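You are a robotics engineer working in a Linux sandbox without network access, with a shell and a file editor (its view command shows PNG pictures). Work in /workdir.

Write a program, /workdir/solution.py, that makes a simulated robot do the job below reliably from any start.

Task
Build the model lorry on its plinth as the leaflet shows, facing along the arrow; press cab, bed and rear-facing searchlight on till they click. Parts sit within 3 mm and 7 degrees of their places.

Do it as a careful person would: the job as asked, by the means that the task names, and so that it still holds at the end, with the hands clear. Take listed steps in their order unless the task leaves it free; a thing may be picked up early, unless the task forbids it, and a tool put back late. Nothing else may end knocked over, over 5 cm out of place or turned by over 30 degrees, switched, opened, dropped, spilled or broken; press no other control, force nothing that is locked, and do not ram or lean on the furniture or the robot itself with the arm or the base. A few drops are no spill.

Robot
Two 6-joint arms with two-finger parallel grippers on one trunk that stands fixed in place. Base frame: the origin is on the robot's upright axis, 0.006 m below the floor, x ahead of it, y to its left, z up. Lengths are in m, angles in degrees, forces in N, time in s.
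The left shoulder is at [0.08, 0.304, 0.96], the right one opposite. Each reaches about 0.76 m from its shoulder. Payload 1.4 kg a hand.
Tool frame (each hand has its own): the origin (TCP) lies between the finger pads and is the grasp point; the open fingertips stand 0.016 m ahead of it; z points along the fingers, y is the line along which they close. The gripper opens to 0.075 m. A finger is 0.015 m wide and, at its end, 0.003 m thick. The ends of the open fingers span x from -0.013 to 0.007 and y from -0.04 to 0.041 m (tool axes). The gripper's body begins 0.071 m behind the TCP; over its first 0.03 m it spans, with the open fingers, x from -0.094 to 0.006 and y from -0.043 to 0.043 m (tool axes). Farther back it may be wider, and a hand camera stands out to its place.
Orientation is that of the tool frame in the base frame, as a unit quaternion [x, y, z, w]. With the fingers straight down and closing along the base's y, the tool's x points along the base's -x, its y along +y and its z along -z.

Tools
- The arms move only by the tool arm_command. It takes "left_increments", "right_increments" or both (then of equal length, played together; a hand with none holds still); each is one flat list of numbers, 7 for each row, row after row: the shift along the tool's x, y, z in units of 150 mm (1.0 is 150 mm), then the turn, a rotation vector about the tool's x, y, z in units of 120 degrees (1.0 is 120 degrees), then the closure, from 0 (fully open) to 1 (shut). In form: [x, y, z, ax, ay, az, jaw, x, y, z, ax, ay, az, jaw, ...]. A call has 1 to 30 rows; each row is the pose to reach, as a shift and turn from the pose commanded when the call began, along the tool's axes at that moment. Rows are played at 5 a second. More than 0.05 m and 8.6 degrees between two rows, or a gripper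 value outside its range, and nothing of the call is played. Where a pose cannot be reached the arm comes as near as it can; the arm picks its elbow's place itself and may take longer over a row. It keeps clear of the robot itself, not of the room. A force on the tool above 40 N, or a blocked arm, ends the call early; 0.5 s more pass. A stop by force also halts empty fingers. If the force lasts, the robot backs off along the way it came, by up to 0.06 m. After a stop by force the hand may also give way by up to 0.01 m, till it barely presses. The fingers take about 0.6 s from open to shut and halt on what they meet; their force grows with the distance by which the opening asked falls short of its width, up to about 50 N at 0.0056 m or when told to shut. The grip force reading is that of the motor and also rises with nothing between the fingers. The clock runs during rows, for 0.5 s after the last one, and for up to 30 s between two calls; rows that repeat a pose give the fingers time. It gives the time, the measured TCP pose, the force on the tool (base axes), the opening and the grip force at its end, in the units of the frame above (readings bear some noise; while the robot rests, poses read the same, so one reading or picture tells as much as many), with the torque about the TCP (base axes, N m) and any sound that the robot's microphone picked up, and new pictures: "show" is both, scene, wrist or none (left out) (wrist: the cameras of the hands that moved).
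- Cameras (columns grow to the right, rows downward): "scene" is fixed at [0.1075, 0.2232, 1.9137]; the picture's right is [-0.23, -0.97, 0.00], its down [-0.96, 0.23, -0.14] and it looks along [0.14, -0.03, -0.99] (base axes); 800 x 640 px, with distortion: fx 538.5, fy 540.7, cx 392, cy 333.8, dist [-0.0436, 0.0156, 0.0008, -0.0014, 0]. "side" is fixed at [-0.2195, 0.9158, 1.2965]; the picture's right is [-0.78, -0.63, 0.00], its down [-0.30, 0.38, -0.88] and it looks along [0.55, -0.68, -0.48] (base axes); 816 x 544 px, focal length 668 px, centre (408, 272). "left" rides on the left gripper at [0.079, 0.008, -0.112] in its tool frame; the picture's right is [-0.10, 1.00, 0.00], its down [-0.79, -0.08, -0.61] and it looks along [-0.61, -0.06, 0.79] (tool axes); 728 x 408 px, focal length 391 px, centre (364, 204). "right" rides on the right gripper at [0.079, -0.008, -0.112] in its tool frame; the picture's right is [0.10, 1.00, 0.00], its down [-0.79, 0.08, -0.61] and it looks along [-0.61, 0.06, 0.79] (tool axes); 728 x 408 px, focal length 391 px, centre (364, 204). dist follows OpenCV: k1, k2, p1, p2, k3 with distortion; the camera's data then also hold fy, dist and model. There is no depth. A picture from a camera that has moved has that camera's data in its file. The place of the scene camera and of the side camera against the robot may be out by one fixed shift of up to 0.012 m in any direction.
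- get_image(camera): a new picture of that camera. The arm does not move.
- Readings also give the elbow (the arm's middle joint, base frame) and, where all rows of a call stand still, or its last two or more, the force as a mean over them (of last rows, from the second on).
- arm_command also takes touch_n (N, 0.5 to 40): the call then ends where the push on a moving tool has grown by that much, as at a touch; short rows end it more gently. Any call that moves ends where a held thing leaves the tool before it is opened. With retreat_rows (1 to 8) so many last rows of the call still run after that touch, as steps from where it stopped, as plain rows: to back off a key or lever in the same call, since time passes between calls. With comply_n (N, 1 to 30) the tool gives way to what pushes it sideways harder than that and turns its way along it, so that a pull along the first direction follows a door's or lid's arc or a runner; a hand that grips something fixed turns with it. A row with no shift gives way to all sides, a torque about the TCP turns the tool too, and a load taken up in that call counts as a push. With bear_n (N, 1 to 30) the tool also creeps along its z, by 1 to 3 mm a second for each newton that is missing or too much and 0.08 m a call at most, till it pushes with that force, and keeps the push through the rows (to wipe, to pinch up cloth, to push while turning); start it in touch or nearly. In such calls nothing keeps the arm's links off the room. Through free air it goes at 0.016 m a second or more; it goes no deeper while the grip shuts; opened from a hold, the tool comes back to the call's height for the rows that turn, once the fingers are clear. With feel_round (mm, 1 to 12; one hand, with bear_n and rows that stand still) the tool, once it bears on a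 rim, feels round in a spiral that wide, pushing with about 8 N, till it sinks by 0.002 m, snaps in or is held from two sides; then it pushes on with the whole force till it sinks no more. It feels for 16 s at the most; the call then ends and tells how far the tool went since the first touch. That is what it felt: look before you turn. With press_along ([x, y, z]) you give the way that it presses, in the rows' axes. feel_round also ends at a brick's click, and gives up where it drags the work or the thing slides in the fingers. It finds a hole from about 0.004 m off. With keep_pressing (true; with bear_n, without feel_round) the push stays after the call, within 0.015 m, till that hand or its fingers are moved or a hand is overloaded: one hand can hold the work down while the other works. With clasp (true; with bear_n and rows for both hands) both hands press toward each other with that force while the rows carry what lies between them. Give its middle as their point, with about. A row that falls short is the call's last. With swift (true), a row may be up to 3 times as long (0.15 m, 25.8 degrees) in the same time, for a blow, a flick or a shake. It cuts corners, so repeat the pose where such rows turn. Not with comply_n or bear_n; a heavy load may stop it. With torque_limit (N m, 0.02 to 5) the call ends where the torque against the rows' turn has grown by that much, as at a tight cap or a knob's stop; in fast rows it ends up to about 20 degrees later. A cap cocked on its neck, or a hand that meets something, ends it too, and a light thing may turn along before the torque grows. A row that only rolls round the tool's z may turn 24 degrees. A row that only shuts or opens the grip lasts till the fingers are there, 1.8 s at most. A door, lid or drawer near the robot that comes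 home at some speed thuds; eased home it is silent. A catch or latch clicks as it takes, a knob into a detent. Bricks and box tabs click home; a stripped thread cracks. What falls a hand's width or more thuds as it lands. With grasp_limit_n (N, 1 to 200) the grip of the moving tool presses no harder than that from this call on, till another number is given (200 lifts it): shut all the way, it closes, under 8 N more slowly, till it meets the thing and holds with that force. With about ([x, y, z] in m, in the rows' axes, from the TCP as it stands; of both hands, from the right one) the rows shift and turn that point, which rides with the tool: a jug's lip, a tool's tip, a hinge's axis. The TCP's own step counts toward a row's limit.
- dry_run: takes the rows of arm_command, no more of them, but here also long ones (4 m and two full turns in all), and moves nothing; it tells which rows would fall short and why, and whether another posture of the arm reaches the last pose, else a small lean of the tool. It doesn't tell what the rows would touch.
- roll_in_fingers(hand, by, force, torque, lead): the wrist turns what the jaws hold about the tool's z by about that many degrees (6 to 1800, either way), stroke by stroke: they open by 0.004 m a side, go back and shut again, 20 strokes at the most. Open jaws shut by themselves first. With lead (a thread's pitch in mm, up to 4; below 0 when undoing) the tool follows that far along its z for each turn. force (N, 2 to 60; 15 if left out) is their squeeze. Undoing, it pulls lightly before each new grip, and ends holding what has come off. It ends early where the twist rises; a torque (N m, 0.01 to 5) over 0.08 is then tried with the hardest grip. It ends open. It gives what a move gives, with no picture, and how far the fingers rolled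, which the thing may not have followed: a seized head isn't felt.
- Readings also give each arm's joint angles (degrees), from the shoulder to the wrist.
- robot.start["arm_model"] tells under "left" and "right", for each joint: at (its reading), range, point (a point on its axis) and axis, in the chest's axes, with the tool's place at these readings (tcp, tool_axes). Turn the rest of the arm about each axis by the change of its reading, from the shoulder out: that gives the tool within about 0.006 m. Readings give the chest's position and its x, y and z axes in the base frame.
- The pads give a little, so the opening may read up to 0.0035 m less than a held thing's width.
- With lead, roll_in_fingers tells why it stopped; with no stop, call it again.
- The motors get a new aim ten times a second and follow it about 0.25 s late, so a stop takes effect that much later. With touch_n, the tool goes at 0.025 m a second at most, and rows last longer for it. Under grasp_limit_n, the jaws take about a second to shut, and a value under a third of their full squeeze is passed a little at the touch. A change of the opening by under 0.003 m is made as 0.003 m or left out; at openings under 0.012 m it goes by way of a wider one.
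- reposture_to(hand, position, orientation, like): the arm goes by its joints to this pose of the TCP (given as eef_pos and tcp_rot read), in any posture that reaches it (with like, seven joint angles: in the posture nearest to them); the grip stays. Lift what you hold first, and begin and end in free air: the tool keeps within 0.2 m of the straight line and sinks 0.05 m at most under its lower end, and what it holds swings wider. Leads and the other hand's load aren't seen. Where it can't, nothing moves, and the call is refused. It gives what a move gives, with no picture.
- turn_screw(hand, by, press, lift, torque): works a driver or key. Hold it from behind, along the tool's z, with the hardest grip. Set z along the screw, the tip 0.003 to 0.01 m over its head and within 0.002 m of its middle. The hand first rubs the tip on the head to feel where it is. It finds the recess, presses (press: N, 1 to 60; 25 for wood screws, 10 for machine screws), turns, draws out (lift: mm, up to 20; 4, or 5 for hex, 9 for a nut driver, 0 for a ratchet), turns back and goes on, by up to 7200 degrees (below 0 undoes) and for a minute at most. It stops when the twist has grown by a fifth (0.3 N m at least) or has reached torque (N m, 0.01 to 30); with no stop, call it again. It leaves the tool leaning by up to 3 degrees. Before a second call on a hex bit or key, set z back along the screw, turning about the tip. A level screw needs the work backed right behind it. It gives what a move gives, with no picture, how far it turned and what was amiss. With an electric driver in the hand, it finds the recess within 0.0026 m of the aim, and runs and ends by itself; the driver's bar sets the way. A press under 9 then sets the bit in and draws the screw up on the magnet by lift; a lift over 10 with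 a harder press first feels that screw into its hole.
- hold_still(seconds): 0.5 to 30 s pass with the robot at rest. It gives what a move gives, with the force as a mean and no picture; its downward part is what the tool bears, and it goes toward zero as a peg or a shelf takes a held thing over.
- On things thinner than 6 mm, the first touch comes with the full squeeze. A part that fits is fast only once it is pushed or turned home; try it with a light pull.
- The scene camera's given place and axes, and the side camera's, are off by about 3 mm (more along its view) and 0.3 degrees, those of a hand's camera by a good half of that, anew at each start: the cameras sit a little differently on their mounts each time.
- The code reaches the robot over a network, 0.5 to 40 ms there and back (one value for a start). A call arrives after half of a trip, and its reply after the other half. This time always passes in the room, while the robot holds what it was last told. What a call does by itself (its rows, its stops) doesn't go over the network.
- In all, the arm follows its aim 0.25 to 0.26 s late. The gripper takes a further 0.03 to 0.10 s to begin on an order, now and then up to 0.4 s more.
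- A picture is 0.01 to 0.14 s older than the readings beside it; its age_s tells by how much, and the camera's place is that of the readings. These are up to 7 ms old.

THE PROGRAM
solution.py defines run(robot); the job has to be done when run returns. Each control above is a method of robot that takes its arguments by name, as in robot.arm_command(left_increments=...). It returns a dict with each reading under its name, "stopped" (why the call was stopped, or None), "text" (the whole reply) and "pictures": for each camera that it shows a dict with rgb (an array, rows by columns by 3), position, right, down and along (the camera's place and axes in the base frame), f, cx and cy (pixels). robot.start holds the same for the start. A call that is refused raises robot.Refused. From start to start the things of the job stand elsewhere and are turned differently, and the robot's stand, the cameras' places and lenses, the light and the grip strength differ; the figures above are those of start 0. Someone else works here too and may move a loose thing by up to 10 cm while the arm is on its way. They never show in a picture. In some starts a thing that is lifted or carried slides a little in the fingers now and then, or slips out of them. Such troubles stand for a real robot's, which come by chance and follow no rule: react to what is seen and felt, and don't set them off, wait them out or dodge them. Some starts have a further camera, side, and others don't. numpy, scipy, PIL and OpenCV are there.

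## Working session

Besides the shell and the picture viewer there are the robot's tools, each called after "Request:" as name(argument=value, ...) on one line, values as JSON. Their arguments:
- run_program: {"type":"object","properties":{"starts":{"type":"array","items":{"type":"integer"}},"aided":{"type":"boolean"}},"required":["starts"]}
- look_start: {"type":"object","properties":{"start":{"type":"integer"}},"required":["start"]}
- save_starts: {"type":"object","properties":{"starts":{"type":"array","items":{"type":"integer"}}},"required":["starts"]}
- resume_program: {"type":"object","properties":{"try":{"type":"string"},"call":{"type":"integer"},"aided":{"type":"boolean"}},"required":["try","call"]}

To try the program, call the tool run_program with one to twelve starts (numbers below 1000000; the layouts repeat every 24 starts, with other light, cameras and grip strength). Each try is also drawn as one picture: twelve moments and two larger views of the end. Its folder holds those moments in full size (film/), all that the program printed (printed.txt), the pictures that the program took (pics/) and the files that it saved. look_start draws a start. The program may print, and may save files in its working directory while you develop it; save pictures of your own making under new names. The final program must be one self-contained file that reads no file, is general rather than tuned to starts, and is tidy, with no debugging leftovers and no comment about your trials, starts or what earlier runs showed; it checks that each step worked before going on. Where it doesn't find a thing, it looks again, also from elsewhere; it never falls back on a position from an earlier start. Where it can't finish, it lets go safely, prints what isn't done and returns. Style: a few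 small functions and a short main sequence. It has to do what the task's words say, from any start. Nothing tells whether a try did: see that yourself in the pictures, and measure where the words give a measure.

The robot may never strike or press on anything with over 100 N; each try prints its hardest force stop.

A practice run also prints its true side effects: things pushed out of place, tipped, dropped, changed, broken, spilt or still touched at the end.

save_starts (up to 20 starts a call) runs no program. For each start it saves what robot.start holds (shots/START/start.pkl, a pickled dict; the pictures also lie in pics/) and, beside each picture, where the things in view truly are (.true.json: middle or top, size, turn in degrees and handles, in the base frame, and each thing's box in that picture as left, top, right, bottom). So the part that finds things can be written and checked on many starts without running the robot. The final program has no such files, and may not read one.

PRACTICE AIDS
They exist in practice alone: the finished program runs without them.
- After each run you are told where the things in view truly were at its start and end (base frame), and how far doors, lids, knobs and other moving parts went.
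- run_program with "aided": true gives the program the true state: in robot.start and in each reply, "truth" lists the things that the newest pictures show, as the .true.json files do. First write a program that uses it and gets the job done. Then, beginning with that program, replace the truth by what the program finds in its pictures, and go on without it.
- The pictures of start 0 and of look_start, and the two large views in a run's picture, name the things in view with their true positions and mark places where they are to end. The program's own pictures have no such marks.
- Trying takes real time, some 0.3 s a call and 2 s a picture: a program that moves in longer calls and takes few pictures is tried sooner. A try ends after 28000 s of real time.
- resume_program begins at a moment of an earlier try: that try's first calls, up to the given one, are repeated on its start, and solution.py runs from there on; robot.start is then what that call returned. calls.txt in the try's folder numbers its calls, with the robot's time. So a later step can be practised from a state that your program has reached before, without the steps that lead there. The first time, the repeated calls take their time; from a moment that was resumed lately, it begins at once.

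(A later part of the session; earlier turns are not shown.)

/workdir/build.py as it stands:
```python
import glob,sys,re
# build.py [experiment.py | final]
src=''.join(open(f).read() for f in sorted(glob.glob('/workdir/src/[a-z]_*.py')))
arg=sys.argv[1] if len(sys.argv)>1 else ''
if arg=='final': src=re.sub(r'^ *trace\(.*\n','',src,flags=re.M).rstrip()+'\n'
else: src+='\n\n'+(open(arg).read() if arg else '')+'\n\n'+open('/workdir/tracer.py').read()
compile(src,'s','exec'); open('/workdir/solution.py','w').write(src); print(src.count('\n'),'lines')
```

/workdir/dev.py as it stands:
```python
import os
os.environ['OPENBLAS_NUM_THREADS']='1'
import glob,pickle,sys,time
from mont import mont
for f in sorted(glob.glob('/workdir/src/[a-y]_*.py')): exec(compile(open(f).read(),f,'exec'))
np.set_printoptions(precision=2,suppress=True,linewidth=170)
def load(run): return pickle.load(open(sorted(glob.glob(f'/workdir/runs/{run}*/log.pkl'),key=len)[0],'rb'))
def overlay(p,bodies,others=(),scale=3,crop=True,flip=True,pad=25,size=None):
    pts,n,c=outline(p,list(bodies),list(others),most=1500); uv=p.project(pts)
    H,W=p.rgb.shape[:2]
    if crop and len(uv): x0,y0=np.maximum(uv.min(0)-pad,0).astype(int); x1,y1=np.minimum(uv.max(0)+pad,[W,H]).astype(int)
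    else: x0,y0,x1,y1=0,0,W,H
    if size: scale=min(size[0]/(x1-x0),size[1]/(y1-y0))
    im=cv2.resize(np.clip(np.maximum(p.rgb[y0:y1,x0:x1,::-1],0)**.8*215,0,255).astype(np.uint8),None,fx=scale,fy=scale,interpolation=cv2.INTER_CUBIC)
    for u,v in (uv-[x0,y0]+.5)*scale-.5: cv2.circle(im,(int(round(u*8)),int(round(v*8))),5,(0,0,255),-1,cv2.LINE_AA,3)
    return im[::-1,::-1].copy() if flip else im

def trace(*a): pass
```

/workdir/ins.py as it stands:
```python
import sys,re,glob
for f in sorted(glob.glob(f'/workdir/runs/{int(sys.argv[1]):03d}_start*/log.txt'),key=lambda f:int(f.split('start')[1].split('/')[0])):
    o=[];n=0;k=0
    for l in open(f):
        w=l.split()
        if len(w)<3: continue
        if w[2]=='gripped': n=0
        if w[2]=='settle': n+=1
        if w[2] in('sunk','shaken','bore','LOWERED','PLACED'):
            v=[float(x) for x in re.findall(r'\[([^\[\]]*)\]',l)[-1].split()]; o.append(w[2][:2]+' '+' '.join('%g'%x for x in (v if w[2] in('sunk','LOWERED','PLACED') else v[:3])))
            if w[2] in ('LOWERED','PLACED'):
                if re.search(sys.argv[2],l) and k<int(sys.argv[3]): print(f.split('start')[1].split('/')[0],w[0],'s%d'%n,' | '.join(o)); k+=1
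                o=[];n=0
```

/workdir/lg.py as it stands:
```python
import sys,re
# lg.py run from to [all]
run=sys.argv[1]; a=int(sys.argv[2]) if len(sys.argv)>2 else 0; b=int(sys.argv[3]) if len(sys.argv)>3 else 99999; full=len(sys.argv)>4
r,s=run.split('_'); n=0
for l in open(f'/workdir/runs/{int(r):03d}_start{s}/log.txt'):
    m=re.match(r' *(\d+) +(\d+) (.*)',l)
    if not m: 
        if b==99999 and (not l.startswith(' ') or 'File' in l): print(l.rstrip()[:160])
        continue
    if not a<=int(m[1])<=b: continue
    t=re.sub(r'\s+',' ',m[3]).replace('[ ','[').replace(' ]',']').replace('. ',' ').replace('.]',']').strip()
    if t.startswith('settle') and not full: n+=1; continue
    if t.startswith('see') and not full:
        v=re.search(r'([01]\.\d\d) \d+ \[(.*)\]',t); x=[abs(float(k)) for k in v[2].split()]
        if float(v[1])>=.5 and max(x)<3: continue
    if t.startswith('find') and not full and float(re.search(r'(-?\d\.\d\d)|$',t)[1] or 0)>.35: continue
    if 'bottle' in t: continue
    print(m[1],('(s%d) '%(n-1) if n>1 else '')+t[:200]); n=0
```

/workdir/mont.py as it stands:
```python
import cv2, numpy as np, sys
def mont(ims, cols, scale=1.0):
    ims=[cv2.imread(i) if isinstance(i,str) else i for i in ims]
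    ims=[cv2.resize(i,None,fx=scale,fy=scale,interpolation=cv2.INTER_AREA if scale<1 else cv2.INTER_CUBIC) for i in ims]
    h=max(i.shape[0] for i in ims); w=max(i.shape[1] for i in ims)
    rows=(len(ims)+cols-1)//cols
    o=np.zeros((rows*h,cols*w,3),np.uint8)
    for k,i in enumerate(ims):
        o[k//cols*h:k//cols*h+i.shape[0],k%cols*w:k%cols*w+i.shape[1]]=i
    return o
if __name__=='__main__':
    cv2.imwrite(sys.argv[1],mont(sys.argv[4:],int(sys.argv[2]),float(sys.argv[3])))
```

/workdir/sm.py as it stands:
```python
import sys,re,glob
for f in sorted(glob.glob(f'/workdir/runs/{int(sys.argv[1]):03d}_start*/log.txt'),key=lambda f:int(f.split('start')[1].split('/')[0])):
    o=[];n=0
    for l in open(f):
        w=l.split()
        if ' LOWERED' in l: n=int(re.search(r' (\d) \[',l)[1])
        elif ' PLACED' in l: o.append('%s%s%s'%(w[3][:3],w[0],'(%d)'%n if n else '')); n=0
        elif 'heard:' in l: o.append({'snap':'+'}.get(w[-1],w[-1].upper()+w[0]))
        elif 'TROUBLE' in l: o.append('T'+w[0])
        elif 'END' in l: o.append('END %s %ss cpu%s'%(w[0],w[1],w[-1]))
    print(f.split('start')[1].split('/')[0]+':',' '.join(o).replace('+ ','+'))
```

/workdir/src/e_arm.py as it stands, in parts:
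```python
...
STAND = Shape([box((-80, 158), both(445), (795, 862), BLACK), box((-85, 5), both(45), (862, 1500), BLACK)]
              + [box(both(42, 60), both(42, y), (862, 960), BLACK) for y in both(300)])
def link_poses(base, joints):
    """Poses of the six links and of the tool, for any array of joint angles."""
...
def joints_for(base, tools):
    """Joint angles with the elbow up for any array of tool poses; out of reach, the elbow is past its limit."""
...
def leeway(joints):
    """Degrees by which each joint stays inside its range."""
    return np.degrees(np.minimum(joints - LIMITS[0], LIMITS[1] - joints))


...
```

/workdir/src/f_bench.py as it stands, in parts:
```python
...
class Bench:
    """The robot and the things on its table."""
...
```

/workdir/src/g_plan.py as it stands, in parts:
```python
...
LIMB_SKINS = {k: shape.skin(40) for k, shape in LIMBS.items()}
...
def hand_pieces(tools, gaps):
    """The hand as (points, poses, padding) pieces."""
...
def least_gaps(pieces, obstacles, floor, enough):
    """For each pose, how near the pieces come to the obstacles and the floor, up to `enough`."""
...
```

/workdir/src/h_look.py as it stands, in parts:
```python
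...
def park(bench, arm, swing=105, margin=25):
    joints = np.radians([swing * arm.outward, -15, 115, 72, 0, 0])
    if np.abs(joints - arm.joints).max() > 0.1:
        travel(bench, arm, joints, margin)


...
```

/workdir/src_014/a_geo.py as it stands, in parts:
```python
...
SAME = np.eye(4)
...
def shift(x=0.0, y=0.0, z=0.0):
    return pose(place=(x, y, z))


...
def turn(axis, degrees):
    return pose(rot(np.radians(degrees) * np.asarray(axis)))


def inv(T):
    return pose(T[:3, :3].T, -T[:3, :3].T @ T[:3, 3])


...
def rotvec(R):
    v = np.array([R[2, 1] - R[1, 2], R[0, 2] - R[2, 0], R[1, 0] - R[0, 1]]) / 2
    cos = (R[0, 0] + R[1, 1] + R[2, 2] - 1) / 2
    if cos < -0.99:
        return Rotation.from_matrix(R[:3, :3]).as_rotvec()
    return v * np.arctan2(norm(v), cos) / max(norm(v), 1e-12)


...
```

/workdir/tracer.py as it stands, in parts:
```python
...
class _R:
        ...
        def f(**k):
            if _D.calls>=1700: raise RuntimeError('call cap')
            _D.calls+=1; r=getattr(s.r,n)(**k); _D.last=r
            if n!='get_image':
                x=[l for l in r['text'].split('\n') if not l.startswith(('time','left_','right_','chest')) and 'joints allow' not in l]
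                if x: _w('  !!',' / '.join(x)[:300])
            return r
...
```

Request:
run_program(starts=[3,4,7,9,10,11,13,18])

```text
start 3: the program ran to its end; ended at 1519 s after 868 calls; force stops 0; side effects: none; picture: runs/015_start3/film.png
truly, at the start (base frame, m): wheel axle middle [0.319, 0.488, 0.761], turned 99.0 degrees; wheel axle middle [0.605, 0.239, 0.761], turned -158.0 degrees; wheel axle middle [0.508, 0.607, 0.761], turned -90.0 degrees; lorry chassis middle [0.322, 0.323, 0.757], turned 86.0 degrees; model radiator middle [0.466, -0.178, 0.76], turned -79.0 degrees; lorry bonnet middle [0.364, 0.138, 0.758], turned -122.0 degrees; spare wheel middle [0.499, 0.489, 0.747], turned 117.0 degrees; side board middle [0.63, -0.063, 0.762], turned -66.0 degrees; side board middle [0.663, -0.048, 0.762], turned -66.0 degrees; tail board middle [0.696, -0.033, 0.762], turned -66.0 degrees; lorry cab middle [0.391, -0.299, 0.763], turned -85.0 degrees; lorry bed middle [0.322, -0.126, 0.765], turned 92.0 degrees; searchlight middle [0.656, -0.225, 0.757], turned -21.0 degrees
truly, at the end (base frame, m): wheel axle middle [0.495, 0.069, 0.775], turned 95.0 degrees; wheel axle middle [0.481, 0.232, 0.775], turned -85.0 degrees; wheel axle middle [0.491, 0.117, 0.775], turned -85.0 degrees; lorry chassis middle [0.487, 0.16, 0.786], turned -85.0 degrees; model radiator middle [0.479, 0.262, 0.815], turned -85.0 degrees; lorry bonnet middle [0.481, 0.229, 0.813], turned -86.0 degrees; spare wheel middle [0.493, 0.077, 0.818], turned 69.0 degrees; side board middle [0.452, 0.095, 0.825], turned -86.0 degrees; side board middle [0.531, 0.101, 0.825], turned 94.0 degrees; tail board middle [0.496, 0.041, 0.825], turned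 4.0 degrees; lorry cab middle [0.485, 0.184, 0.828], turned -85.0 degrees; lorry bed middle [0.492, 0.095, 0.82], turned -86.0 degrees; searchlight middle [0.491, 0.116, 0.856], turned -86.0 degrees
Setback: the axle is not where it was
The lorry is built.

start 4: the program ran to its end; ended at 2510 s after 1700 calls; force stops 0; side effects: lorry light is still touched; picture: runs/015_start4/film.png
truly, at the start (base frame, m): wheel axle middle [0.392, -0.114, 0.758], turned -122.0 degrees; wheel axle middle [0.751, 0.241, 0.758], turned 173.0 degrees; wheel axle middle [0.618, 0.121, 0.758], turned 24.0 degrees; lorry chassis middle [0.536, 0.345, 0.754], turned -84.0 degrees; model radiator middle [0.416, -0.482, 0.757], turned 94.0 degrees; lorry bonnet middle [0.637, -0.17, 0.755], turned -136.0 degrees; spare wheel middle [0.485, 0.128, 0.744], turned -151.0 degrees; side board middle [0.505, -0.342, 0.759], turned -90.0 degrees; side board middle [0.541, -0.342, 0.759], turned -90.0 degrees; tail board middle [0.577, -0.343, 0.759], turned -90.0 degrees; lorry cab middle [0.52, -0.471, 0.76], turned 157.0 degrees; lorry bed middle [0.399, -0.261, 0.762], turned -65.0 degrees; searchlight middle [0.295, -0.419, 0.754], turned -113.0 degrees; slotted block middle [0.541, -0.342, 0.745], turned -90.0 degrees
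truly, at the end (base frame, m): wheel axle middle [0.532, -0.165, 0.772], turned -101.0 degrees; wheel axle middle [0.541, -0.118, 0.772], turned 79.0 degrees; wheel axle middle [0.564, -0.004, 0.772], turned 79.0 degrees; lorry chassis middle [0.549, -0.074, 0.783], turned -101.0 degrees; model radiator middle [0.569, 0.027, 0.812], turned -101.0 degrees; lorry bonnet middle [0.562, -0.006, 0.81], turned -101.0 degrees; spare wheel middle [0.534, -0.156, 0.815], turned -159.0 degrees; side board middle [0.498, -0.128, 0.822], turned 79.0 degrees; side board middle [0.577, -0.143, 0.822], turned 79.0 degrees; tail board middle [0.526, -0.191, 0.822], turned -11.0 degrees; lorry cab middle [0.554, -0.051, 0.825], turned -101.0 degrees; lorry bed middle [0.537, -0.139, 0.817], turned -101.0 degrees; searchlight middle [0.541, -0.118, 0.858], turned -100.0 degrees; slotted block middle [0.541, -0.342, 0.745], turned -91.0 degrees; leaflet middle [0.815, -0.139, 0.869], turned -99.0 degrees
Setback: the searchlight does not go in
Setback: the searchlight does not go in
Setback: the searchlight does not go in
Setback: the searchlight does not go in
Setback: the searchlight does not go in
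Setback: the searchlight does not go in
RuntimeError: call cap

start 7: the program ran to its end; ended at 1352 s after 780 calls; force stops 0; side effects: none; picture: runs/015_start7/film.png
truly, at the start (base frame, m): wheel axle middle [0.469, 0.115, 0.769], turned -143.0 degrees; wheel axle middle [0.664, 0.395, 0.769], turned 126.0 degrees; wheel axle middle [0.644, 0.295, 0.769], turned -74.0 degrees; lorry chassis middle [0.479, 0.342, 0.765], turned -93.0 degrees; model radiator middle [0.625, -0.204, 0.768], turned 166.0 degrees; lorry bonnet middle [0.74, -0.29, 0.766], turned 70.0 degrees; spare wheel middle [0.397, -0.009, 0.755], turned -178.0 degrees; side board middle [0.525, -0.336, 0.77], turned -79.0 degrees; side board middle [0.56, -0.329, 0.77], turned -79.0 degrees; tail board middle [0.595, -0.322, 0.77], turned -79.0 degrees; lorry cab middle [0.461, -0.454, 0.772], turned -174.0 degrees; lorry bed middle [0.357, -0.384, 0.773], turned 94.0 degrees; searchlight middle [0.453, -0.08, 0.766], turned -8.0 degrees; slotted block middle [0.56, -0.329, 0.756], turned -79.0 degrees
truly, at the end (base frame, m): wheel axle middle [0.605, 0.06, 0.783], turned -96.0 degrees; wheel axle middle [0.593, -0.056, 0.783], turned 84.0 degrees; wheel axle middle [0.588, -0.104, 0.783], turned -96.0 degrees; lorry chassis middle [0.58, -0.01, 0.807], turned -96.0 degrees; model radiator middle [0.606, 0.09, 0.832], turned -96.0 degrees; lorry bonnet middle [0.601, 0.057, 0.83], turned 84.0 degrees; spare wheel middle [0.397, -0.009, 0.755], turned -178.0 degrees; side board middle [0.525, -0.336, 0.77], turned -79.0 degrees; side board middle [0.56, -0.329, 0.77], turned -79.0 degrees; tail board middle [0.595, -0.322, 0.77], turned -79.0 degrees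; lorry cab middle [0.604, 0.011, 0.843], turned -96.0 degrees; lorry bed middle [0.59, -0.077, 0.836], turned -96.0 degrees; searchlight middle [0.453, -0.08, 0.766], turned -8.0 degrees
Setback: the axle is not where it was
Setback: no way to bring the bed to its place
Setback: no way to bring the bed to its place
Setback: no way to bring the bed to its place
Setback: no way to bring the bed to its place
Setback: no way to bring the bed to its place
Setback: no way to bring the bed to its place
Not done: bed, spare wheel, side board, side board, tail board, searchlight

start 9: the program ran to its end; ended at 2358 s after 1575 calls; force stops 0; side effects: none; picture: runs/015_start9/film.png
truly, at the start (base frame, m): wheel axle middle [0.583, 0.246, 0.757], turned -160.0 degrees; wheel axle middle [0.391, 0.049, 0.757], turned -171.0 degrees; wheel axle middle [0.674, 0.378, 0.757], turned 7.0 degrees; lorry chassis middle [0.411, 0.404, 0.754], turned -92.0 degrees; model radiator middle [0.398, -0.055, 0.756], turned -119.0 degrees; lorry bonnet middle [0.301, -0.044, 0.754], turned -39.0 degrees; spare wheel middle [0.643, 0.09, 0.743], turned 30.0 degrees; side board middle [0.547, -0.321, 0.758], turned -71.0 degrees; side board middle [0.581, -0.309, 0.758], turned -71.0 degrees; tail board middle [0.615, -0.298, 0.758], turned -71.0 degrees; lorry cab middle [0.359, -0.372, 0.76], turned -82.0 degrees; lorry bed middle [0.346, -0.176, 0.761], turned 86.0 degrees; searchlight middle [0.494, -0.203, 0.755], turned -15.0 degrees; slotted block middle [0.581, -0.309, 0.745], turned -71.0 degrees
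truly, at the end (base frame, m): wheel axle middle [0.504, -0.104, 0.771], turned -101.0 degrees; wheel axle middle [0.535, 0.057, 0.771], turned -101.0 degrees; wheel axle middle [0.513, -0.057, 0.771], turned -101.0 degrees; lorry chassis middle [0.521, -0.013, 0.783], turned -101.0 degrees; model radiator middle [0.54, 0.087, 0.811], turned -101.0 degrees; lorry bonnet middle [0.534, 0.055, 0.809], turned 79.0 degrees; spare wheel middle [0.504, -0.096, 0.814], turned 110.0 degrees; side board middle [0.47, -0.067, 0.821], turned 79.0 degrees; side board middle [0.548, -0.083, 0.821], turned 80.0 degrees; tail board middle [0.498, -0.131, 0.821], turned -11.0 degrees; lorry cab middle [0.525, 0.01, 0.824], turned -101.0 degrees; lorry bed middle [0.508, -0.078, 0.816], turned -100.0 degrees; searchlight middle [0.512, -0.056, 0.853], turned -100.0 degrees
Setback: the radiator does not go in
Setback: the radiator does not go in
Setback: the radiator does not go in
Setback: the grip on the searchlight failed
The lorry is built.

start 10: the program ran to its end; ended at 706 s after 440 calls; force stops 0; side effects: none; picture: runs/015_start10/film.png
truly, at the start (base frame, m): wheel axle middle [0.466, 0.401, 0.752], turned 25.0 degrees; wheel axle middle [0.329, 0.168, 0.752], turned -84.0 degrees; wheel axle middle [0.363, 0.601, 0.752], turned 3.0 degrees; lorry chassis middle [0.231, 0.4, 0.749], turned -82.0 degrees; model radiator middle [0.444, -0.199, 0.751], turned -77.0 degrees; lorry bonnet middle [0.375, 0.087, 0.749], turned 86.0 degrees; spare wheel middle [0.238, 0.118, 0.738], turned -53.0 degrees; side board middle [0.559, -0.129, 0.753], turned -69.0 degrees; side board middle [0.593, -0.116, 0.753], turned -69.0 degrees; tail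 board middle [0.626, -0.103, 0.753], turned -69.0 degrees; lorry cab middle [0.448, -0.093, 0.755], turned 18.0 degrees; lorry bed middle [0.313, -0.091, 0.756], turned 132.0 degrees; searchlight middle [0.476, -0.279, 0.749], turned -147.0 degrees; leaflet middle [0.74, 0.167, 0.864], turned -76.0 degrees
truly, at the end (base frame, m): wheel axle middle [0.471, 0.082, 0.766], turned 99.0 degrees; wheel axle middle [0.444, 0.244, 0.766], turned -81.0 degrees; wheel axle middle [0.463, 0.13, 0.767], turned -81.0 degrees; lorry chassis middle [0.24, 0.527, 0.749], turned -42.0 degrees; model radiator middle [0.444, -0.199, 0.751], turned -77.0 degrees; lorry bonnet middle [0.375, 0.087, 0.749], turned 86.0 degrees; spare wheel middle [0.238, 0.118, 0.738], turned -53.0 degrees; side board middle [0.559, -0.129, 0.753], turned -69.0 degrees; side board middle [0.593, -0.116, 0.753], turned -69.0 degrees; tail board middle [0.626, -0.103, 0.753], turned -69.0 degrees; lorry cab middle [0.448, -0.093, 0.755], turned 18.0 degrees; lorry bed middle [0.313, -0.091, 0.756], turned 132.0 degrees; searchlight middle [0.476, -0.279, 0.749], turned -147.0 degrees
Setback: the grip on the chassis failed
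Setback: the grip on the chassis failed
Setback: the grip on the chassis failed
Setback: the grip on the chassis failed
Setback: the grip on the chassis failed
Setback: the grip on the chassis failed
Setback: the grip on the chassis failed
Setback: the grip on the chassis failed
Not done: chassis, bonnet, radiator, cab, bed, spare wheel, side board, side board, tail board, searchlight

start 11: the program ran to its end; ended at 1557 s after 1015 calls; force stops 0; side effects: none; picture: runs/015_start11/film.png
truly, at the start (base frame, m): wheel axle middle [0.431, 0.237, 0.756], turned -105.0 degrees; wheel axle middle [0.317, 0.318, 0.756], turned 86.0 degrees; wheel axle middle [0.54, 0.362, 0.756], turned -7.0 degrees; lorry chassis middle [0.279, 0.145, 0.753], turned 80.0 degrees; model radiator middle [0.52, -0.144, 0.755], turned 51.0 degrees; lorry bonnet middle [0.333, -0.362, 0.753], turned -93.0 degrees; spare wheel middle [0.534, 0.195, 0.742], turned -65.0 degrees; side board middle [0.394, -0.285, 0.757], turned -111.0 degrees; side board middle [0.427, -0.298, 0.757], turned -111.0 degrees; tail board middle [0.461, -0.311, 0.757], turned -111.0 degrees; lorry cab middle [0.297, -0.219, 0.759], turned -157.0 degrees; lorry bed middle [0.269, -0.062, 0.76], turned -169.0 degrees; searchlight middle [0.396, -0.131, 0.753], turned -154.0 degrees; slotted block middle [0.427, -0.298, 0.744], turned -111.0 degrees; leaflet middle [0.686, 0.047, 0.868], turned -92.0 degrees
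truly, at the end (base frame, m): wheel axle middle [0.427, -0.017, 0.774], turned -90.0 degrees; wheel axle middle [0.427, -0.167, 0.756], turned -91.0 degrees; wheel axle middle [0.427, -0.125, 0.756], turned 89.0 degrees; lorry chassis middle [0.428, -0.09, 0.783], turned -90.0 degrees; model radiator middle [0.428, 0.012, 0.815], turned -92.0 degrees; lorry bonnet middle [0.428, -0.021, 0.812], turned 89.0 degrees; spare wheel middle [0.534, 0.195, 0.742], turned -65.0 degrees; side board middle [0.394, -0.285, 0.757], turned -111.0 degrees; side board middle [0.427, -0.298, 0.757], turned -111.0 degrees; tail board middle [0.461, -0.311, 0.757], turned -111.0 degrees; lorry cab middle [0.25, 0.319, 0.76], turned 56.0 degrees; lorry bed middle [0.269, -0.062, 0.76], turned -169.0 degrees; searchlight middle [0.425, -0.2, 0.753], turned 176.0 degrees
Setback: the right arm was stopped: stopped in row 8 (right hand): the held thing left the tool; the commanded pose is now the measured one
Setback: the grip on the cab failed
Setback: the grip on the cab failed
Setback: the cab does not go in
Setback: the cab is not where it was
Setback: the cab is not where it was
Setback: the cab is not where it was
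Not done: chassis, cab, bed, spare wheel, side board, side board, tail board, searchlight

start 13: the program ran to its end; ended at 2059 s after 1277 calls; force stops 0; side effects: none; picture: runs/015_start13/film.png
truly, at the start (base frame, m): wheel axle middle [0.602, 0.16, 0.766], turned 22.0 degrees; wheel axle middle [0.541, 0.416, 0.766], turned -170.0 degrees; wheel axle middle [0.423, 0.374, 0.766], turned 148.0 degrees; lorry chassis middle [0.306, 0.339, 0.762], turned -83.0 degrees; model radiator middle [0.594, -0.037, 0.765], turned -32.0 degrees; lorry bonnet middle [0.341, 0.071, 0.763], turned -141.0 degrees; spare wheel middle [0.345, 0.174, 0.752], turned 50.0 degrees; side board middle [0.464, -0.26, 0.767], turned -87.0 degrees; side board middle [0.5, -0.259, 0.767], turned -87.0 degrees; tail board middle [0.536, -0.257, 0.767], turned -87.0 degrees; lorry cab middle [0.696, -0.295, 0.769], turned 83.0 degrees; lorry bed middle [0.377, -0.117, 0.77], turned 19.0 degrees; searchlight middle [0.448, -0.39, 0.763], turned -155.0 degrees; slotted block middle [0.5, -0.259, 0.753], turned -87.0 degrees
truly, at the end (base frame, m): wheel axle middle [0.485, 0.145, 0.78], turned 93.0 degrees; wheel axle middle [0.492, 0.028, 0.78], turned 93.0 degrees; wheel axle middle [0.495, -0.02, 0.78], turned 93.0 degrees; lorry chassis middle [0.489, 0.073, 0.792], turned -87.0 degrees; model radiator middle [0.483, 0.175, 0.82], turned -87.0 degrees; lorry bonnet middle [0.485, 0.142, 0.818], turned -87.0 degrees; spare wheel middle [0.493, -0.011, 0.823], turned -35.0 degrees; side board middle [0.453, 0.009, 0.83], turned -87.0 degrees; side board middle [0.533, 0.012, 0.83], turned -87.0 degrees; tail board middle [0.495, -0.046, 0.83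], turned -177.0 degrees; lorry cab middle [0.488, 0.096, 0.833], turned -87.0 degrees; lorry bed middle [0.493, 0.007, 0.825], turned -87.0 degrees; searchlight middle [0.38, 0.225, 0.762], turned 61.0 degrees
Setback: the searchlight does not go in
Setback: the searchlight does not go in
Setback: the searchlight does not go in
Setback: the searchlight does not go in
Setback: the searchlight is not where it was
Setback: the searchlight is not where it was
Setback: the searchlight is not where it was
Setback: the searchlight is not where it was
Not done: searchlight

start 18: the program ran to its end; ended at 2537 s after 1690 calls; force stops 0; side effects: none; picture: runs/015_start18/film.png
truly, at the start (base frame, m): wheel axle middle [0.631, 0.179, 0.758], turned 67.0 degrees; wheel axle middle [0.561, 0.279, 0.758], turned 86.0 degrees; wheel axle middle [0.595, 0.424, 0.758], turned 112.0 degrees; lorry chassis middle [0.422, 0.114, 0.755], turned 75.0 degrees; model radiator middle [0.564, -0.176, 0.757], turned -52.0 degrees; lorry bonnet middle [0.297, 0.017, 0.755], turned -81.0 degrees; spare wheel middle [0.631, 0.026, 0.744], turned -151.0 degrees; side board middle [0.518, -0.3, 0.759], turned -104.0 degrees; side board middle [0.553, -0.308, 0.759], turned -104.0 degrees; tail board middle [0.588, -0.317, 0.759], turned -104.0 degrees; lorry cab middle [0.34, -0.345, 0.761], turned 52.0 degrees; lorry bed middle [0.309, -0.2, 0.762], turned 148.0 degrees; searchlight middle [0.296, -0.053, 0.755], turned 91.0 degrees; slotted block middle [0.553, -0.308, 0.746], turned -104.0 degrees
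truly, at the end (base frame, m): wheel axle middle [0.519, 0.048, 0.772], turned 77.0 degrees; wheel axle middle [0.483, -0.112, 0.772], turned 77.0 degrees; wheel axle middle [0.494, -0.065, 0.772], turned 77.0 degrees; lorry chassis middle [0.503, -0.022, 0.784], turned -103.0 degrees; model radiator middle [0.526, 0.078, 0.812], turned -103.0 degrees; lorry bonnet middle [0.519, 0.046, 0.81], turned 77.0 degrees; spare wheel middle [0.485, -0.103, 0.815], turned 179.0 degrees; side board middle [0.45, -0.073, 0.822], turned -103.0 degrees; side board middle [0.528, -0.092, 0.822], turned -103.0 degrees; tail board middle [0.477, -0.138, 0.822], turned -13.0 degrees; lorry cab middle [0.508, 0.001, 0.825], turned -103.0 degrees; lorry bed middle [0.488, -0.086, 0.817], turned -103.0 degrees; searchlight middle [0.474, -0.25, 0.767], turned -174.0 degrees
Setback: no way to bring the spare wheel to its place
Setback: no way to bring the spare wheel to its place
Setback: no way to bring the spare wheel to its place
Setback: the searchlight does not go in
Setback: the searchlight does not go in
Setback: the searchlight does not go in
Setback: the searchlight does not go in
Setback: the searchlight does not go in
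Setback: the searchlight does not go in
Setback: the searchlight does not go in
Not done: searchlight
```

```bash
cd /workdir && python3 sm.py 15 && python3 ins.py 15 searchlight 4 | cut -c1-260
```

```text
3: axl88(1) T98 axl142 axl188 cha237 bon280 rad331 +cab392 +bed481 spa530 sid630 sid680 tai730 +sea821 END 868 1588s cpu124
4: axl83 axl157(2) axl217 cha307 bon357 rad410 +cab500 +bed554 spa606 sid666 sid715 tai759 T875 T1019 T1168 T1305 T1420 T1555 END 1700 3663s cpu192
7: axl80 axl124 T136 axl184 cha281 bon348 rad437 +cab541 +bed607 bed617 bed739 T749 T755 T763 T768 T773 T778 END 780 1404s cpu86
9: axl128 axl210(1) axl269 cha351 bon413 T572 T773 T1006 rad1115 +cab1167 +bed1271 spa1322 sid1385 sid1435 tai1481 T1498 +sea1572(2) END 1575 2632s cpu160
10: axl90(1) axl142(1) axl190 T216 T243 T274 T305 T337 T370 T403 T435 END 440 592s cpu47
11: axl90 axl142 axl191 cha242 bon311 bon319 bon365 rad451 T471 T534 T563 T925 T1001 T1007 T1013 END 1015 1790s cpu105
13: axl84 axl129 axl204(2) cha256 bon300 rad355 +cab448 +bed527 spa571 sid647(1) sid705 tai747 T847 T987 T1111 T1229 T1254 T1261 T1268 T1275 END 1277 2618s cpu165
18: axl89 axl133 axl173 cha225 bon282 rad371 +cab432 +bed493 T500 T506 T512 spa558 sid616 sid664 tai715 T854 T996 T1124 T1273 T1406 T1528 T1673 END 1690 3612s cpu185
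3 765 s3 su -2.1 -1.9 -1.6 -0.4 0.4 -1.1 | LO -2.1 -1.9 -1.6 -0.4 0.5 -1.1
3 810 s4 su 0.1 -0.1 7.1 0.5 -0.6 -0.8 | sh -0.1 -0.2 6.1 | bo -0.8 0.2 6 | bo -0.8 -0.2 3.8 | LO -0.1 -0 4.7 0.2 -0.1 0
3 821 s0 PL 0.1 0.1 0.4 -0 0.1 -0.1
4 800 s8 su 0 0.3 7.7 0.3 0.8 0.2 | sh 2.1 1.5 6.8 | LO 0 0 7.3 0.8 0.5 0.1
4 807 s1 su -0.2 0.2 8 0.3 0.3 -0.1 | sh 0.5 0.9 7 | LO 0.3 0.2 7.3 0.9 -0.1 -0.2
4 821 s6 su 0.2 0.3 7.9 0.2 0.6 0.2 | sh 1.9 1.6 6.5 | LO 0 0.1 7.2 0.8 0 -0.1
4 836 s7 su 0.2 -0.3 8 0.2 0.3 -0.5 | sh 1.8 0.6 7.4 | LO 0.4 1.6 8 0.7 -0.1 -0.5
9 1536 s5 su 0.2 -0.1 7.8 0.5 -0.2 0.6 | sh 0.5 -0.2 6.7 | LO 0.2 -0.1 6.6 0.8 -0.1 0.3
9 1546 s3 su 0.1 0.5 7.3 -0 0.1 1.6 | sh 1.2 0.4 6.4 | LO 0.6 0.1 6.5 0.3 -0.1 1.2
9 1561 s6 su 0 0.2 7.9 0.1 0.1 0.2 | sh 0.7 0.3 6.3 | bo 0.9 -0.1 4.4 | bo 1.1 -0.5 4.6 | LO 0.4 -0 4.7 0.2 -0.1 -0
9 1572 s0 PL 0.1 0.1 0.3 0.6 0.3 -0
13 785 s4 su 0.3 -0.4 8.4 0.6 -0.3 -0.2 | sh 2.1 0.9 7.7 | LO 0.5 -0.1 7.7 1 -1.4 0.4
13 792 s1 su 0.1 0 8.1 0.4 0.5 -0.6 | sh 1.9 1.2 7.4 | LO 1.1 0.8 7.2 0.7 -0 -0.2
13 799 s1 su 0.2 0.8 9 0.4 -0.1 -0 | sh 1 0.5 7.7 | LO 0.8 0.4 7.8 0.5 -0.7 0.1
13 816 s9 su 0.2 -0.5 7.9 0.4 1 -0.8 | sh 2.1 0.7 7 | LO 0.5 -0 7.7 0.8 0.1 -0.5
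18 742 s3 su -2 -0.2 -1.3 -0.3 0.5 -0 | LO -2 -0.2 -1.3 -0.4 0.5 -0
18 782 s4 su 0.2 -0 7.2 0.5 0.6 -0.4 | sh 2.8 1.6 6.5 | LO 0.2 -0 6.9 1.2 0.1 -0.5
18 793 s4 su 0 -0.2 7.6 0.5 0.3 0.1 | sh 1.5 0.9 6.4 | LO 0.5 0.4 6.5 1.3 -0.3 0
18 807 s6 su 0.6 0.3 7.8 0.7 0.5 -0.8 | sh 2.4 1.1 6.8 | LO 0.1 -0 7 1.2 0.1 -1
```

```bash
cd /workdir && python3 lg.py 15_10 190 245 all | grep -v settle | cut -c1-150; python3 lg.py 15_7 541 640 | cut -c1-150
```

```text
190 see r plinth 0.57 581 [-0 -0.1 -0 0 0 0]
190 see r axle 0.91 205 [0.1 0.1 -0 0.1 -0.1 -0]
190 PLACED axle [[True, True], [True, True]] lorry False [0.5 0.4 0.1 0.2 -0.3 -0]
198 find l chassis 0.57 0.15 0.11 [230.4 393.8 757.4] [0 0 1]
198 see l chassis 0.87 843 [0 0.1 0.1 -0 0.2 0]
198 PLAN chassis 5.4 [('l', 50, 15)]
201 see l chassis 0.85 738 [-0.4 -1.4 0.2 -0.1 0.2 -0.2]
203 see l chassis 0.85 760 [-0.3 0.3 0.6 0 0.1 0.1]
204 !! left hand out of reach, approached as far as the arm can: row 3 (row 3: the arm would meet the robot's body; short by 0.006 m and 0.0 degrees)
205 !! left hand out of reach, approached as far as the arm can: row 2 (row 2: the arm would meet the robot's body; short by 0.021 m and 3.0 degrees)
206 !! left hand out of reach, approached as far as the arm can: row 1 (row 1: the arm would meet the robot's body; short by 0.027 m and 7.0 degrees)
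207 !! left hand out of reach, approached as far as the arm can: row 1 (row 1: the arm would meet the robot's body; short by 0.015 m and 3.0 degrees)
208 !! left hand out of reach, approached as far as the arm can: row 1 (row 1: the arm would meet the robot's body; short by 0.016 m and 3.0 degrees)
209 see l chassis 0.87 718 [0.6 0.8 1.1 0 0 0.1]
210 !! left hand out of reach, approached as far as the arm can: row 7 (row 7: the arm would meet the robot's body; short by 0.006 m and 0.0 degrees)
211 !! left hand out of reach, approached as far as the arm can: row 2 (row 2: the arm would meet the robot's body; short by 0.007 m and 1.0 degrees)
212 !! left hand out of reach, approached as far as the arm can: row 1 (row 1: the arm would meet the robot's body; short by 0.026 m and 7.0 degrees)
213 !! left hand out of reach, approached as far as the arm can: row 1 (row 1: the arm would meet the robot's body; short by 0.013 m and 3.0 degrees)
214 !! left hand out of reach, approached as far as the arm can: row 1 (row 1: the arm would meet the robot's body; short by 0.016 m and 3.0 degrees)
216 gripped 0.0 50 [12.7 11.3 69.6 2.6 2.9 2.2]
216 TROUBLE the grip on the chassis failed
221 find l chassis 0.61 0.16 0.11 [231.1 393.7 758.4] [0 -0 1]
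221 see l chassis 0.88 889 [-0 0.3 0.5 0 0.1 0]
221 PLAN chassis 5.3 [('l', 50, 15)]
224 see l chassis 0.83 719 [-0.9 0 0.4 -0 0.2 -0.1]
230 see l chassis 0.83 715 [-0.6 -0.1 0.5 0 0.1 0.1]
233 !! left hand out of reach, approached as far as the arm can: row 1 (row 1: the arm would meet the robot's body; short by 0.004 m and 1.0 degrees)
234 !! left hand out of reach, approached as far as the arm can: row 1 (row 1: the arm would meet the robot's body; short by 0.017 m and 3.0 degrees)
235 !! left hand out of reach, approached as far as the arm can: row 1 (row 1: the arm would meet the robot's body; short by 0.017 m and 3.0 degrees)
236 see l chassis 0.81 651 [-0.2 0 -0.2 0 0 0]
238 !! left hand out of reach, approached as far as the arm can: row 1 (row 1: the arm would meet the robot's body; short by 0.011 m and 2.0 degrees)
239 !! left hand out of reach, approached as far as the arm can: row 1 (row 1: the arm would meet the robot's body; short by 0.014 m and 2.0 degrees)
240 !! left hand out of reach, approached as far as the arm can: row 1 (row 1: the arm would meet the robot's body; short by 0.016 m and 3.0 degrees)
241 !! left hand out of reach, approached as far as the arm can: row 1 (row 1: the arm would meet the robot's body; short by 0.019 m and 3.0 degrees)
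243 gripped 27.0 50 [22.7 -4.5 19.6 -2 -1.5 2]
243 TROUBLE the grip on the chassis failed
541 PLACED cab [[True, True], [True, True]] lorry [-0.4 0.4 -0.1] [0.5 -0.1 0.1 -0.1 -0.4 -0.3]
549 PLAN bed 12.4 [('r', 24, 52)]
563 (s8) gripped 23.2 24 [0.3 0.6 1 -0.4 -0.7 -0.3]
570 see r chassis 0.00 0 [0 0 0 0 0 0]
581 (s5) doubted
595 (s11) hover [-0.1 -1.2 12.2 -0.2 -0.5 0.4]
596 sunk [-0.7 0.4 5.9 0.4 -0.2 0.4]
597 shaken [0.5 0.2 0.4 0.6 -0.5 0.6]
599 doubted
599 LOWERED bed 0 [-1 -1.5 0.5 0.6 -0.5 0.5]
600 !! heard: snap
600 pressed 8.33 [1.2 -0.9 -1.2 -0.4 -0.2 -0.2] [1.2, 0.3, 10.2]
607 PLACED bed [[None, True], [True, True]] lorry [0.4 1 -0.3] [-1.5 -2.2 -1.2 -0.1 0 0.3]
617 PLACED bed [[None, True]] lorry [0.6 1.1 -0.3] [-1.3 -1.7 -1 0.1 -0 0.4]
617 PLAN bed 11.3 [('r', 24, 38)]
631 (s9) doubted
```

```bash
cd /workdir && python3 lg.py 15_11 280 640 | grep -v "hover\|bore\|shaken\|sunk" | cut -c1-150 | head -70; python3 ins.py 15 radiator 30 | grep "^9 " | head -8 | cut -c1-200
```

```text
283 (s1) see l bonnet 0.46 347 [-0 -0.2 0.2 0 -0 -0]
304 see l bonnet 0.45 330 [0.2 -0.3 0.4 -0.1 0 -0]
304 LOWERED bonnet 0 [-0.5 0.4 1.7 0.1 0.3 0.5]
310 doubted
310 see r bonnet 0.85 389 [2 3.5 0.8 -6.9 12.6 -2.1]
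311 PLACED bonnet [[True, True], [True, True]] lorry [-1.1 0.5 -0.2] [4.2 -2.3 7.9 12.3 6.9 -1.3]
319 PLACED bonnet [[True, True]] lorry [-1.1 0.5 -0.2] [4.4 -2.2 7.8 12.3 7 -1.3]
319 PLAN bonnet 3.9 [('l', 47, 15)]
330 (s5) gripped 46.1 47 [-0.1 0.7 1.1 0.4 -0.2 0]
358 LOWERED bonnet 0 [-0 0.3 0.7 1 -0.5 -0.5]
365 PLACED bonnet [[True, True], [True, True]] lorry [-0.9 0.9 0.1] [0.1 0.2 0.3 0.3 0.1 -0.5]
372 PLAN radiator 15.6 [('r', 14.8, 8), ('l', 62.2, 8)]
386 (s8) gripped 13.1 14.8 [-0.1 0.4 -0.2 0.4 0.1 -0.3]
397 LOWERED radiator 0 [-1.1 -3.1 -0.7 -0 0.1 -0]
409 PLAN radiator 5.2 [('l', 62.2, 8)]
418 (s4) gripped 60.6 62.2 [0.4 -0.1 1.5 -0.2 -0 -0]
444 LOWERED radiator 0 [-0.1 0.4 1.7 0.6 -0.2 -1]
451 PLACED radiator [[True, True], [True, True]] lorry [-0.4 1.2 0.1] [-0.4 0.2 0.2 0.2 0.4 -1]
458 PLAN cab 8.5 [('r', 59, 60)]
468 (s4) gripped 57.5 59 [-1.1 0 1.3 -0.1 -0.5 0]
471 !! stopped in row 8 (right hand): the held thing left the tool; the commanded pose is now the measured one
471 TROUBLE the right arm was stopped: stopped in row 8 (right hand): the held thing left the tool; the commanded pose is now the measured one
474 gone searchlight
474 find s searchlight 0.20 0.19 0.15 [409.7 -153.5 747] [-1 -0 0.1]
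474 find s searchlight 0.30 0.29 0.27 [152.4 -142.9 753.9] [0 1 0.2]
478 PLAN cab 17.4 [('r', 59, 8), ('l', 59, 30)]
486 (s2) gripped 57.4 59 [0.8 -0.1 -1.2 -0 -0.1 0]
490 doubted
490 see r cab 0.95 936 [0.1 0.2 -3.8 2.8 -0.7 -0]
501 LOWERED cab 0 [0.7 1.3 0.6 0.8 -0.4 0]
511 PLAN cab 8.2 [('l', 59, 60)]
514 !! left hand out of reach, approached as far as the arm can: row 2 (row 2: the arm would meet the robot's body; short by 0.02 m and 0.0 degrees)
516 !! left hand out of reach, approached as far as the arm can: row 1 (row 1: the arm would meet the robot's body; short by 0.01 m and 3.0 degrees)
522 (s4) !! left hand out of reach, approached as far as the arm can: row 1 (row 1: the arm would meet the robot's body; short by 0.011 m and 3.0 degr
523 !! left hand out of reach, approached as far as the arm can: row 1 (row 1: the arm would meet the robot's body; short by 0.014 m and 4.0 degrees)
524 !! left hand out of reach, approached as far as the arm can: row 1 (row 1: the arm would meet the robot's body; short by 0.019 m and 5.0 degrees)
525 !! left hand out of reach, approached as far as the arm can: row 1 (row 1: the arm would meet the robot's body; short by 0.019 m and 4.0 degrees)
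526 !! left hand out of reach, approached as far as the arm can: row 1 (row 1: the arm would meet the robot's body; short by 0.02 m and 4.0 degrees)
528 !! left hand out of reach, approached as far as the arm can: row 1 (row 1: the arm would meet the robot's body; short by 0.028 m and 3.0 degrees)
529 !! left hand out of reach, approached as far as the arm can: row 1 (row 1: the arm would meet the robot's body; short by 0.021 m and 6.0 degrees)
530 !! left hand out of reach, approached as far as the arm can: row 1 (row 1: the arm would meet the robot's body; short by 0.016 m and 3.0 degrees)
531 !! left hand out of reach, approached as far as the arm can: row 1 (row 1: the arm would meet the robot's body; short by 0.018 m and 3.0 degrees)
534 (s1) gripped 0.0 59 [64.7 8.6 17.4 0.6 -4.8 -3.8]
534 TROUBLE the grip on the cab failed
540 PLAN cab 8.1 [('l', 59, 60)]
543 !! left hand out of reach, approached as far as the arm can: row 1 (row 1: the arm would meet the robot's body; short by 0.024 m and 0.0 degrees)
545 !! left hand out of reach, approached as far as the arm can: row 9 (row 9: the arm would meet the robot's body; short by 0.005 m and 0.0 degrees)
551 (s4) !! left hand out of reach, approached as far as the arm can: row 1 (row 1: joint 4 at its end (1 is at the shoulder); short by 0.033 m and 1.
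552 !! left hand out of reach, approached as far as the arm can: row 1 (row 1: joint 4 at its end (1 is at the shoulder); short by 0.023 m and 3.0 deg
557 (s3) !! left hand out of reach, approached as far as the arm can: row 1 (row 1: joint 4 at its end (1 is at the shoulder); short by 0.01 m and 1.0
558 !! left hand out of reach, approached as far as the arm can: row 1 (row 1: joint 4 at its end (1 is at the shoulder); short by 0.024 m and 2.0 deg
563 (s3) gripped 0.0 59 [146.2 41.2 41.5 1.8 -9 -6.8]
563 TROUBLE the grip on the cab failed
564 !! left hand out of reach, approached as far as the arm can: row 1 (row 1: joint 4 at its end (1 is at the shoulder); short by 0.017 m and 4.0 deg
568 !! left hand out of reach, approached as far as the arm can: row 1 (row 1: joint 4 at its end (1 is at the shoulder); short by 0.009 m and 4.0 deg
570 PLAN cab 8.1 [('l', 59, 60)]
572 !! left hand out of reach, approached as far as the arm can: row 4 (row 4: joint 4 at its end (1 is at the shoulder); short by 0.006 m and 2.0 deg
573 doubted
573 see l cab 0.99 406 [3.9 -3.8 3 -1.3 1 4]
574 !! left hand out of reach, approached as far as the arm can: row 1 (row 1: joint 4 at its end (1 is at the shoulder); short by 0.016 m and 6.0 deg
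576 !! left hand out of reach, approached as far as the arm can: row 1 (row 1: joint 4 at its end (1 is at the shoulder); short by 0.013 m and 3.0 deg
577 !! left hand out of reach, approached as far as the arm can: row 3 (row 3: joint 4 at its end (1 is at the shoulder); short by 0.004 m and 2.0 deg
588 (s8) see l cab 0.80 706 [-3.4 -1.3 -1 0.9 1.2 0.5]
595 (s4) gripped 57.8 59 [23.9 0.8 -30 9.6 -4.4 -2.4]
597 doubted
597 see l cab 0.69 626 [0.4 -3.3 -2.3 -4.1 -0.6 -0.3]
602 see l cab 0.30 606 [0.2 -0.8 -0.3 -0.4 -0 -0]
603 see r cab 0.84 487 [0.4 -0.1 -3.2 6.8 1 0.6]
605 doubted
605 doubted
9 475 s25 su 0.6 -0.4 11.8 0.8 1.4 0.2 | sh 1.4 3 8.6 | LO 1.8 3.2 8.7 1.8 1.1 0.2
9 485 s3 su 0.8 -0.4 10.7 -0.2 0.3 -0.1 | sh 0.5 0.4 6.9 | LO 0.3 0.5 6.9 0.3 0.6 -0.5
9 500 s8 su 0.3 0.8 9 0.2 0.6 0.1 | sh 4.5 1.4 8.8 | LO 4.4 1.7 8.6 0.5 -0.4 0.4
9 525 s16 su 1 -1.4 9.4 -0.5 0.6 0.4 | sh 3.8 0.3 8.2 | LO 3.7 0.8 8.3 0.1 -0.1 0.6
9 546 s13 su 1.4 -0.3 9.6 -0.1 0.3 -0.1 | sh 2.4 2.5 8.8 | LO 2.4 3.3 8.7 0.7 0.1 0.2
9 556 s3 su -1 0.2 8.8 0.6 0 0.2 | sh 1.6 2.2 8.3 | LO 1.6 2.9 8.6 1.2 -0.8 0.6
9 572 s9 su 0.1 -0 10.4 0.6 -0.3 0.1 | sh 2.4 3 8.5 | LO 3 3.5 8.6 1.5 -1 0.5
9 583 s4 su -1 0.1 -0.2 0.4 -0.1 0.5 | LO -0.8 0.2 -0.2 0.5 -0.2 0.5
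```

```bash
cd /workdir && cp -r src src_015 && cat > x3.py <<'E'
def run(robot):
    import pickle,time
    b=Bench(robot); out=[]; rnd=np.random.default_rng(0)
    for a in b.arms: park(b,a,margin=50)
    t0=time.time()
    while len(out)<260:
        a=b.arms[len(out)%2]
        ang=rnd.uniform(0,6.3); R=turn(np.array([np.cos(ang),np.sin(ang),0]),rnd.uniform(0,65))@turn(Z,rnd.uniform(0,360))@turn(Y,180)
        y,z=a.outward*rnd.uniform(-50,600),rnd.uniform(745,860)
        T=np.array([shift(x,y,z)@R for x in np.arange(420,100,-3.)]); q=joints_for(a.base,T); L=link_poses(a.base,q)
        g=least_gaps(hand_pieces(L[-1],75)+[(p,L[k],10) for k,p in LIMB_SKINS.items() if k>1],[(STAND,SAME)],-np.inf,200)
        i=np.argmax(g<70)
        if i==0 or i+30>len(T) or leeway(q[i:i+24]).min()<2: continue
        T=T[i:i+30]; rel=inv(link_poses(a.base,a.aim)[-1])@T
        rows=np.ravel([np.r_[S[:3,3]/150,np.degrees(rotvec(S))/120,0] for S in rel]).tolist()
        try: r=robot.r.dry_run(**{a.side+'_increments':rows}); txt=r['text']
        except robot.Refused as e: txt='REF '+str(e); r={}
        out.append((a.side,T,txt))
    print(list(r.keys()),time.time()-t0); pickle.dump(out,open('dry.pkl','wb'))
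    print(robot.r.dry_run(left_increments=[0.01,0,0,0,0,0,0]))
E
python3 build.py x3.py; python3 lg.py 15_9 413 600 | grep -v "hover\|bore\|shaken\|sunk" | cut -c1-150 | head -40
```

```text
2032 lines
413 PLACED bonnet [[True, True], [True, True]] lorry [-0.3 1.2 0.1] [0.6 0.6 0.5 0.4 -0 -0]
421 PLAN radiator 12.5 [('r', 42.2, 45)]
433 (s6) gripped 41.0 42.2 [1 -0.7 0.6 0.3 -0.5 -0.1]
440 see l chassis 0.49 493 [0.9 0.5 0.5 -0 -0 0]
475 LOWERED radiator 0 [1.8 3.2 8.7 1.8 1.1 0.2]
485 LOWERED radiator 1 [0.3 0.5 6.9 0.3 0.6 -0.5]
500 LOWERED radiator 2 [4.4 1.7 8.6 0.5 -0.4 0.4]
525 LOWERED radiator 3 [3.7 0.8 8.3 0.1 -0.1 0.6]
546 LOWERED radiator 4 [2.4 3.3 8.7 0.7 0.1 0.2]
556 LOWERED radiator 5 [1.6 2.9 8.6 1.2 -0.8 0.6]
572 LOWERED radiator 6 [3 3.5 8.6 1.5 -1 0.5]
572 TROUBLE the radiator does not go in
583 LOWERED radiator 0 [-0.8 0.2 -0.2 0.5 -0.2 0.5]
594 PLAN radiator 10.8 [('r', 62.2, 45)]
```

Request:
run_program(starts=[10])

```text
start 10: the program ran to its end; ended at 18 s after 263 calls; force stops 0; side effects: none; picture: runs/016_start10/film.png
truly, at the start (base frame, m): wheel axle middle [0.466, 0.401, 0.752], turned 25.0 degrees; wheel axle middle [0.329, 0.168, 0.752], turned -84.0 degrees; wheel axle middle [0.363, 0.601, 0.752], turned 3.0 degrees; lorry chassis middle [0.231, 0.4, 0.749], turned -82.0 degrees; model radiator middle [0.444, -0.199, 0.751], turned -77.0 degrees; lorry bonnet middle [0.375, 0.087, 0.749], turned 86.0 degrees; spare wheel middle [0.238, 0.118, 0.738], turned -53.0 degrees; side board middle [0.559, -0.129, 0.753], turned -69.0 degrees; side board middle [0.593, -0.116, 0.753], turned -69.0 degrees; tail board middle [0.626, -0.103, 0.753], turned -69.0 degrees; lorry cab middle [0.448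, -0.093, 0.755], turned 18.0 degrees; lorry bed middle [0.313, -0.091, 0.756], turned 132.0 degrees; searchlight middle [0.476, -0.279, 0.749], turned -147.0 degrees; leaflet middle [0.74, 0.167, 0.864], turned -76.0 degrees
truly, at the end (base frame, m): wheel axle middle [0.466, 0.401, 0.752], turned 25.0 degrees; wheel axle middle [0.329, 0.168, 0.752], turned -84.0 degrees; wheel axle middle [0.363, 0.601, 0.752], turned 3.0 degrees; lorry chassis middle [0.231, 0.4, 0.749], turned -82.0 degrees; model radiator middle [0.444, -0.199, 0.751], turned -77.0 degrees; lorry bonnet middle [0.375, 0.087, 0.749], turned 86.0 degrees; spare wheel middle [0.238, 0.118, 0.738], turned -53.0 degrees; side board middle [0.559, -0.129, 0.753], turned -69.0 degrees; side board middle [0.593, -0.116, 0.753], turned -69.0 degrees; tail board middle [0.626, -0.103, 0.753], turned -69.0 degrees; lorry cab middle [0.448, -0.093, 0.755], turned 18.0 degrees; lorry bed middle [0.313, -0.091, 0.756], turned 132.0 degrees; searchlight middle [0.476, -0.279, 0.749], turned -147.0 degrees
['stopped', 'text', 'right hand would fall short', 'pictures'] 98.82578182220459
{'stopped': None, 'text': 'every row is in reach', 'every row is in reach': '', 'pictures': {}}
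```

```bash
cd /workdir && cat > an11.py <<'E'
from dev import *
import re
D=pickle.load(open('runs/016_start10/dry.pkl','rb'))
print(D[0][2][:300]); 
rows=[]
for side,T,txt in D:
    m=re.search(r'row (\d+): ([^;]*);',txt); f=re.search(r'short: rows? (\d+)',txt)
    if not f or 'body' not in txt: continue
    k=int(f[1])-1; base=np.array([60,300 if side=='left' else -300,960.]); q=joints_for(base,T[k:k+1]); L=link_poses(base,q)
    P=hand_pieces(L[-1],75)+[(p,L[k],10) for k,p in LIMB_SKINS.items() if k>1]
    g=[least_gaps([p],[(STAND,SAME)],-np.inf,200)[0] for p in P]
    rows.append((k,np.argmin(g),min(g),T[k][:3,3],g))
print(len(rows),len(D))
names='body motor stalk cam tip root tip root fore wrist'.split()
for j in range(10):
    v=np.array([r[2] for r in rows if r[1]==j])
    if len(v): print(names[j],len(v),np.percentile(v,[0,10,50,90,100]).round(0))
E
python3 an11.py
```

```text
left hand would fall short: row 1, 2, 3, 4, 5, 6, 7, 8, 9, 10, 11, 12, 13, 14, 15, 16, 17, 18, 19, 20, 21, 22, 23, 24, 25, 26, 27, 28, 29, 30 (row 1: the arm would meet the robot's body; short by 0.519 m and 77.0 degrees; another posture of the arm reaches the last pose)
207 260
cam 74 [-10.  67.  69.  70.  70.]
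tip 25 [-0.  1. 68. 69. 70.]
root 28 [-1. -0. 68. 69. 70.]
tip 21 [-2. -0. 68. 69. 69.]
root 43 [-3. -0. 68. 69. 70.]
fore 3 [68. 68. 69. 70. 70.]
wrist 13 [67. 67. 68. 70. 70.]
```

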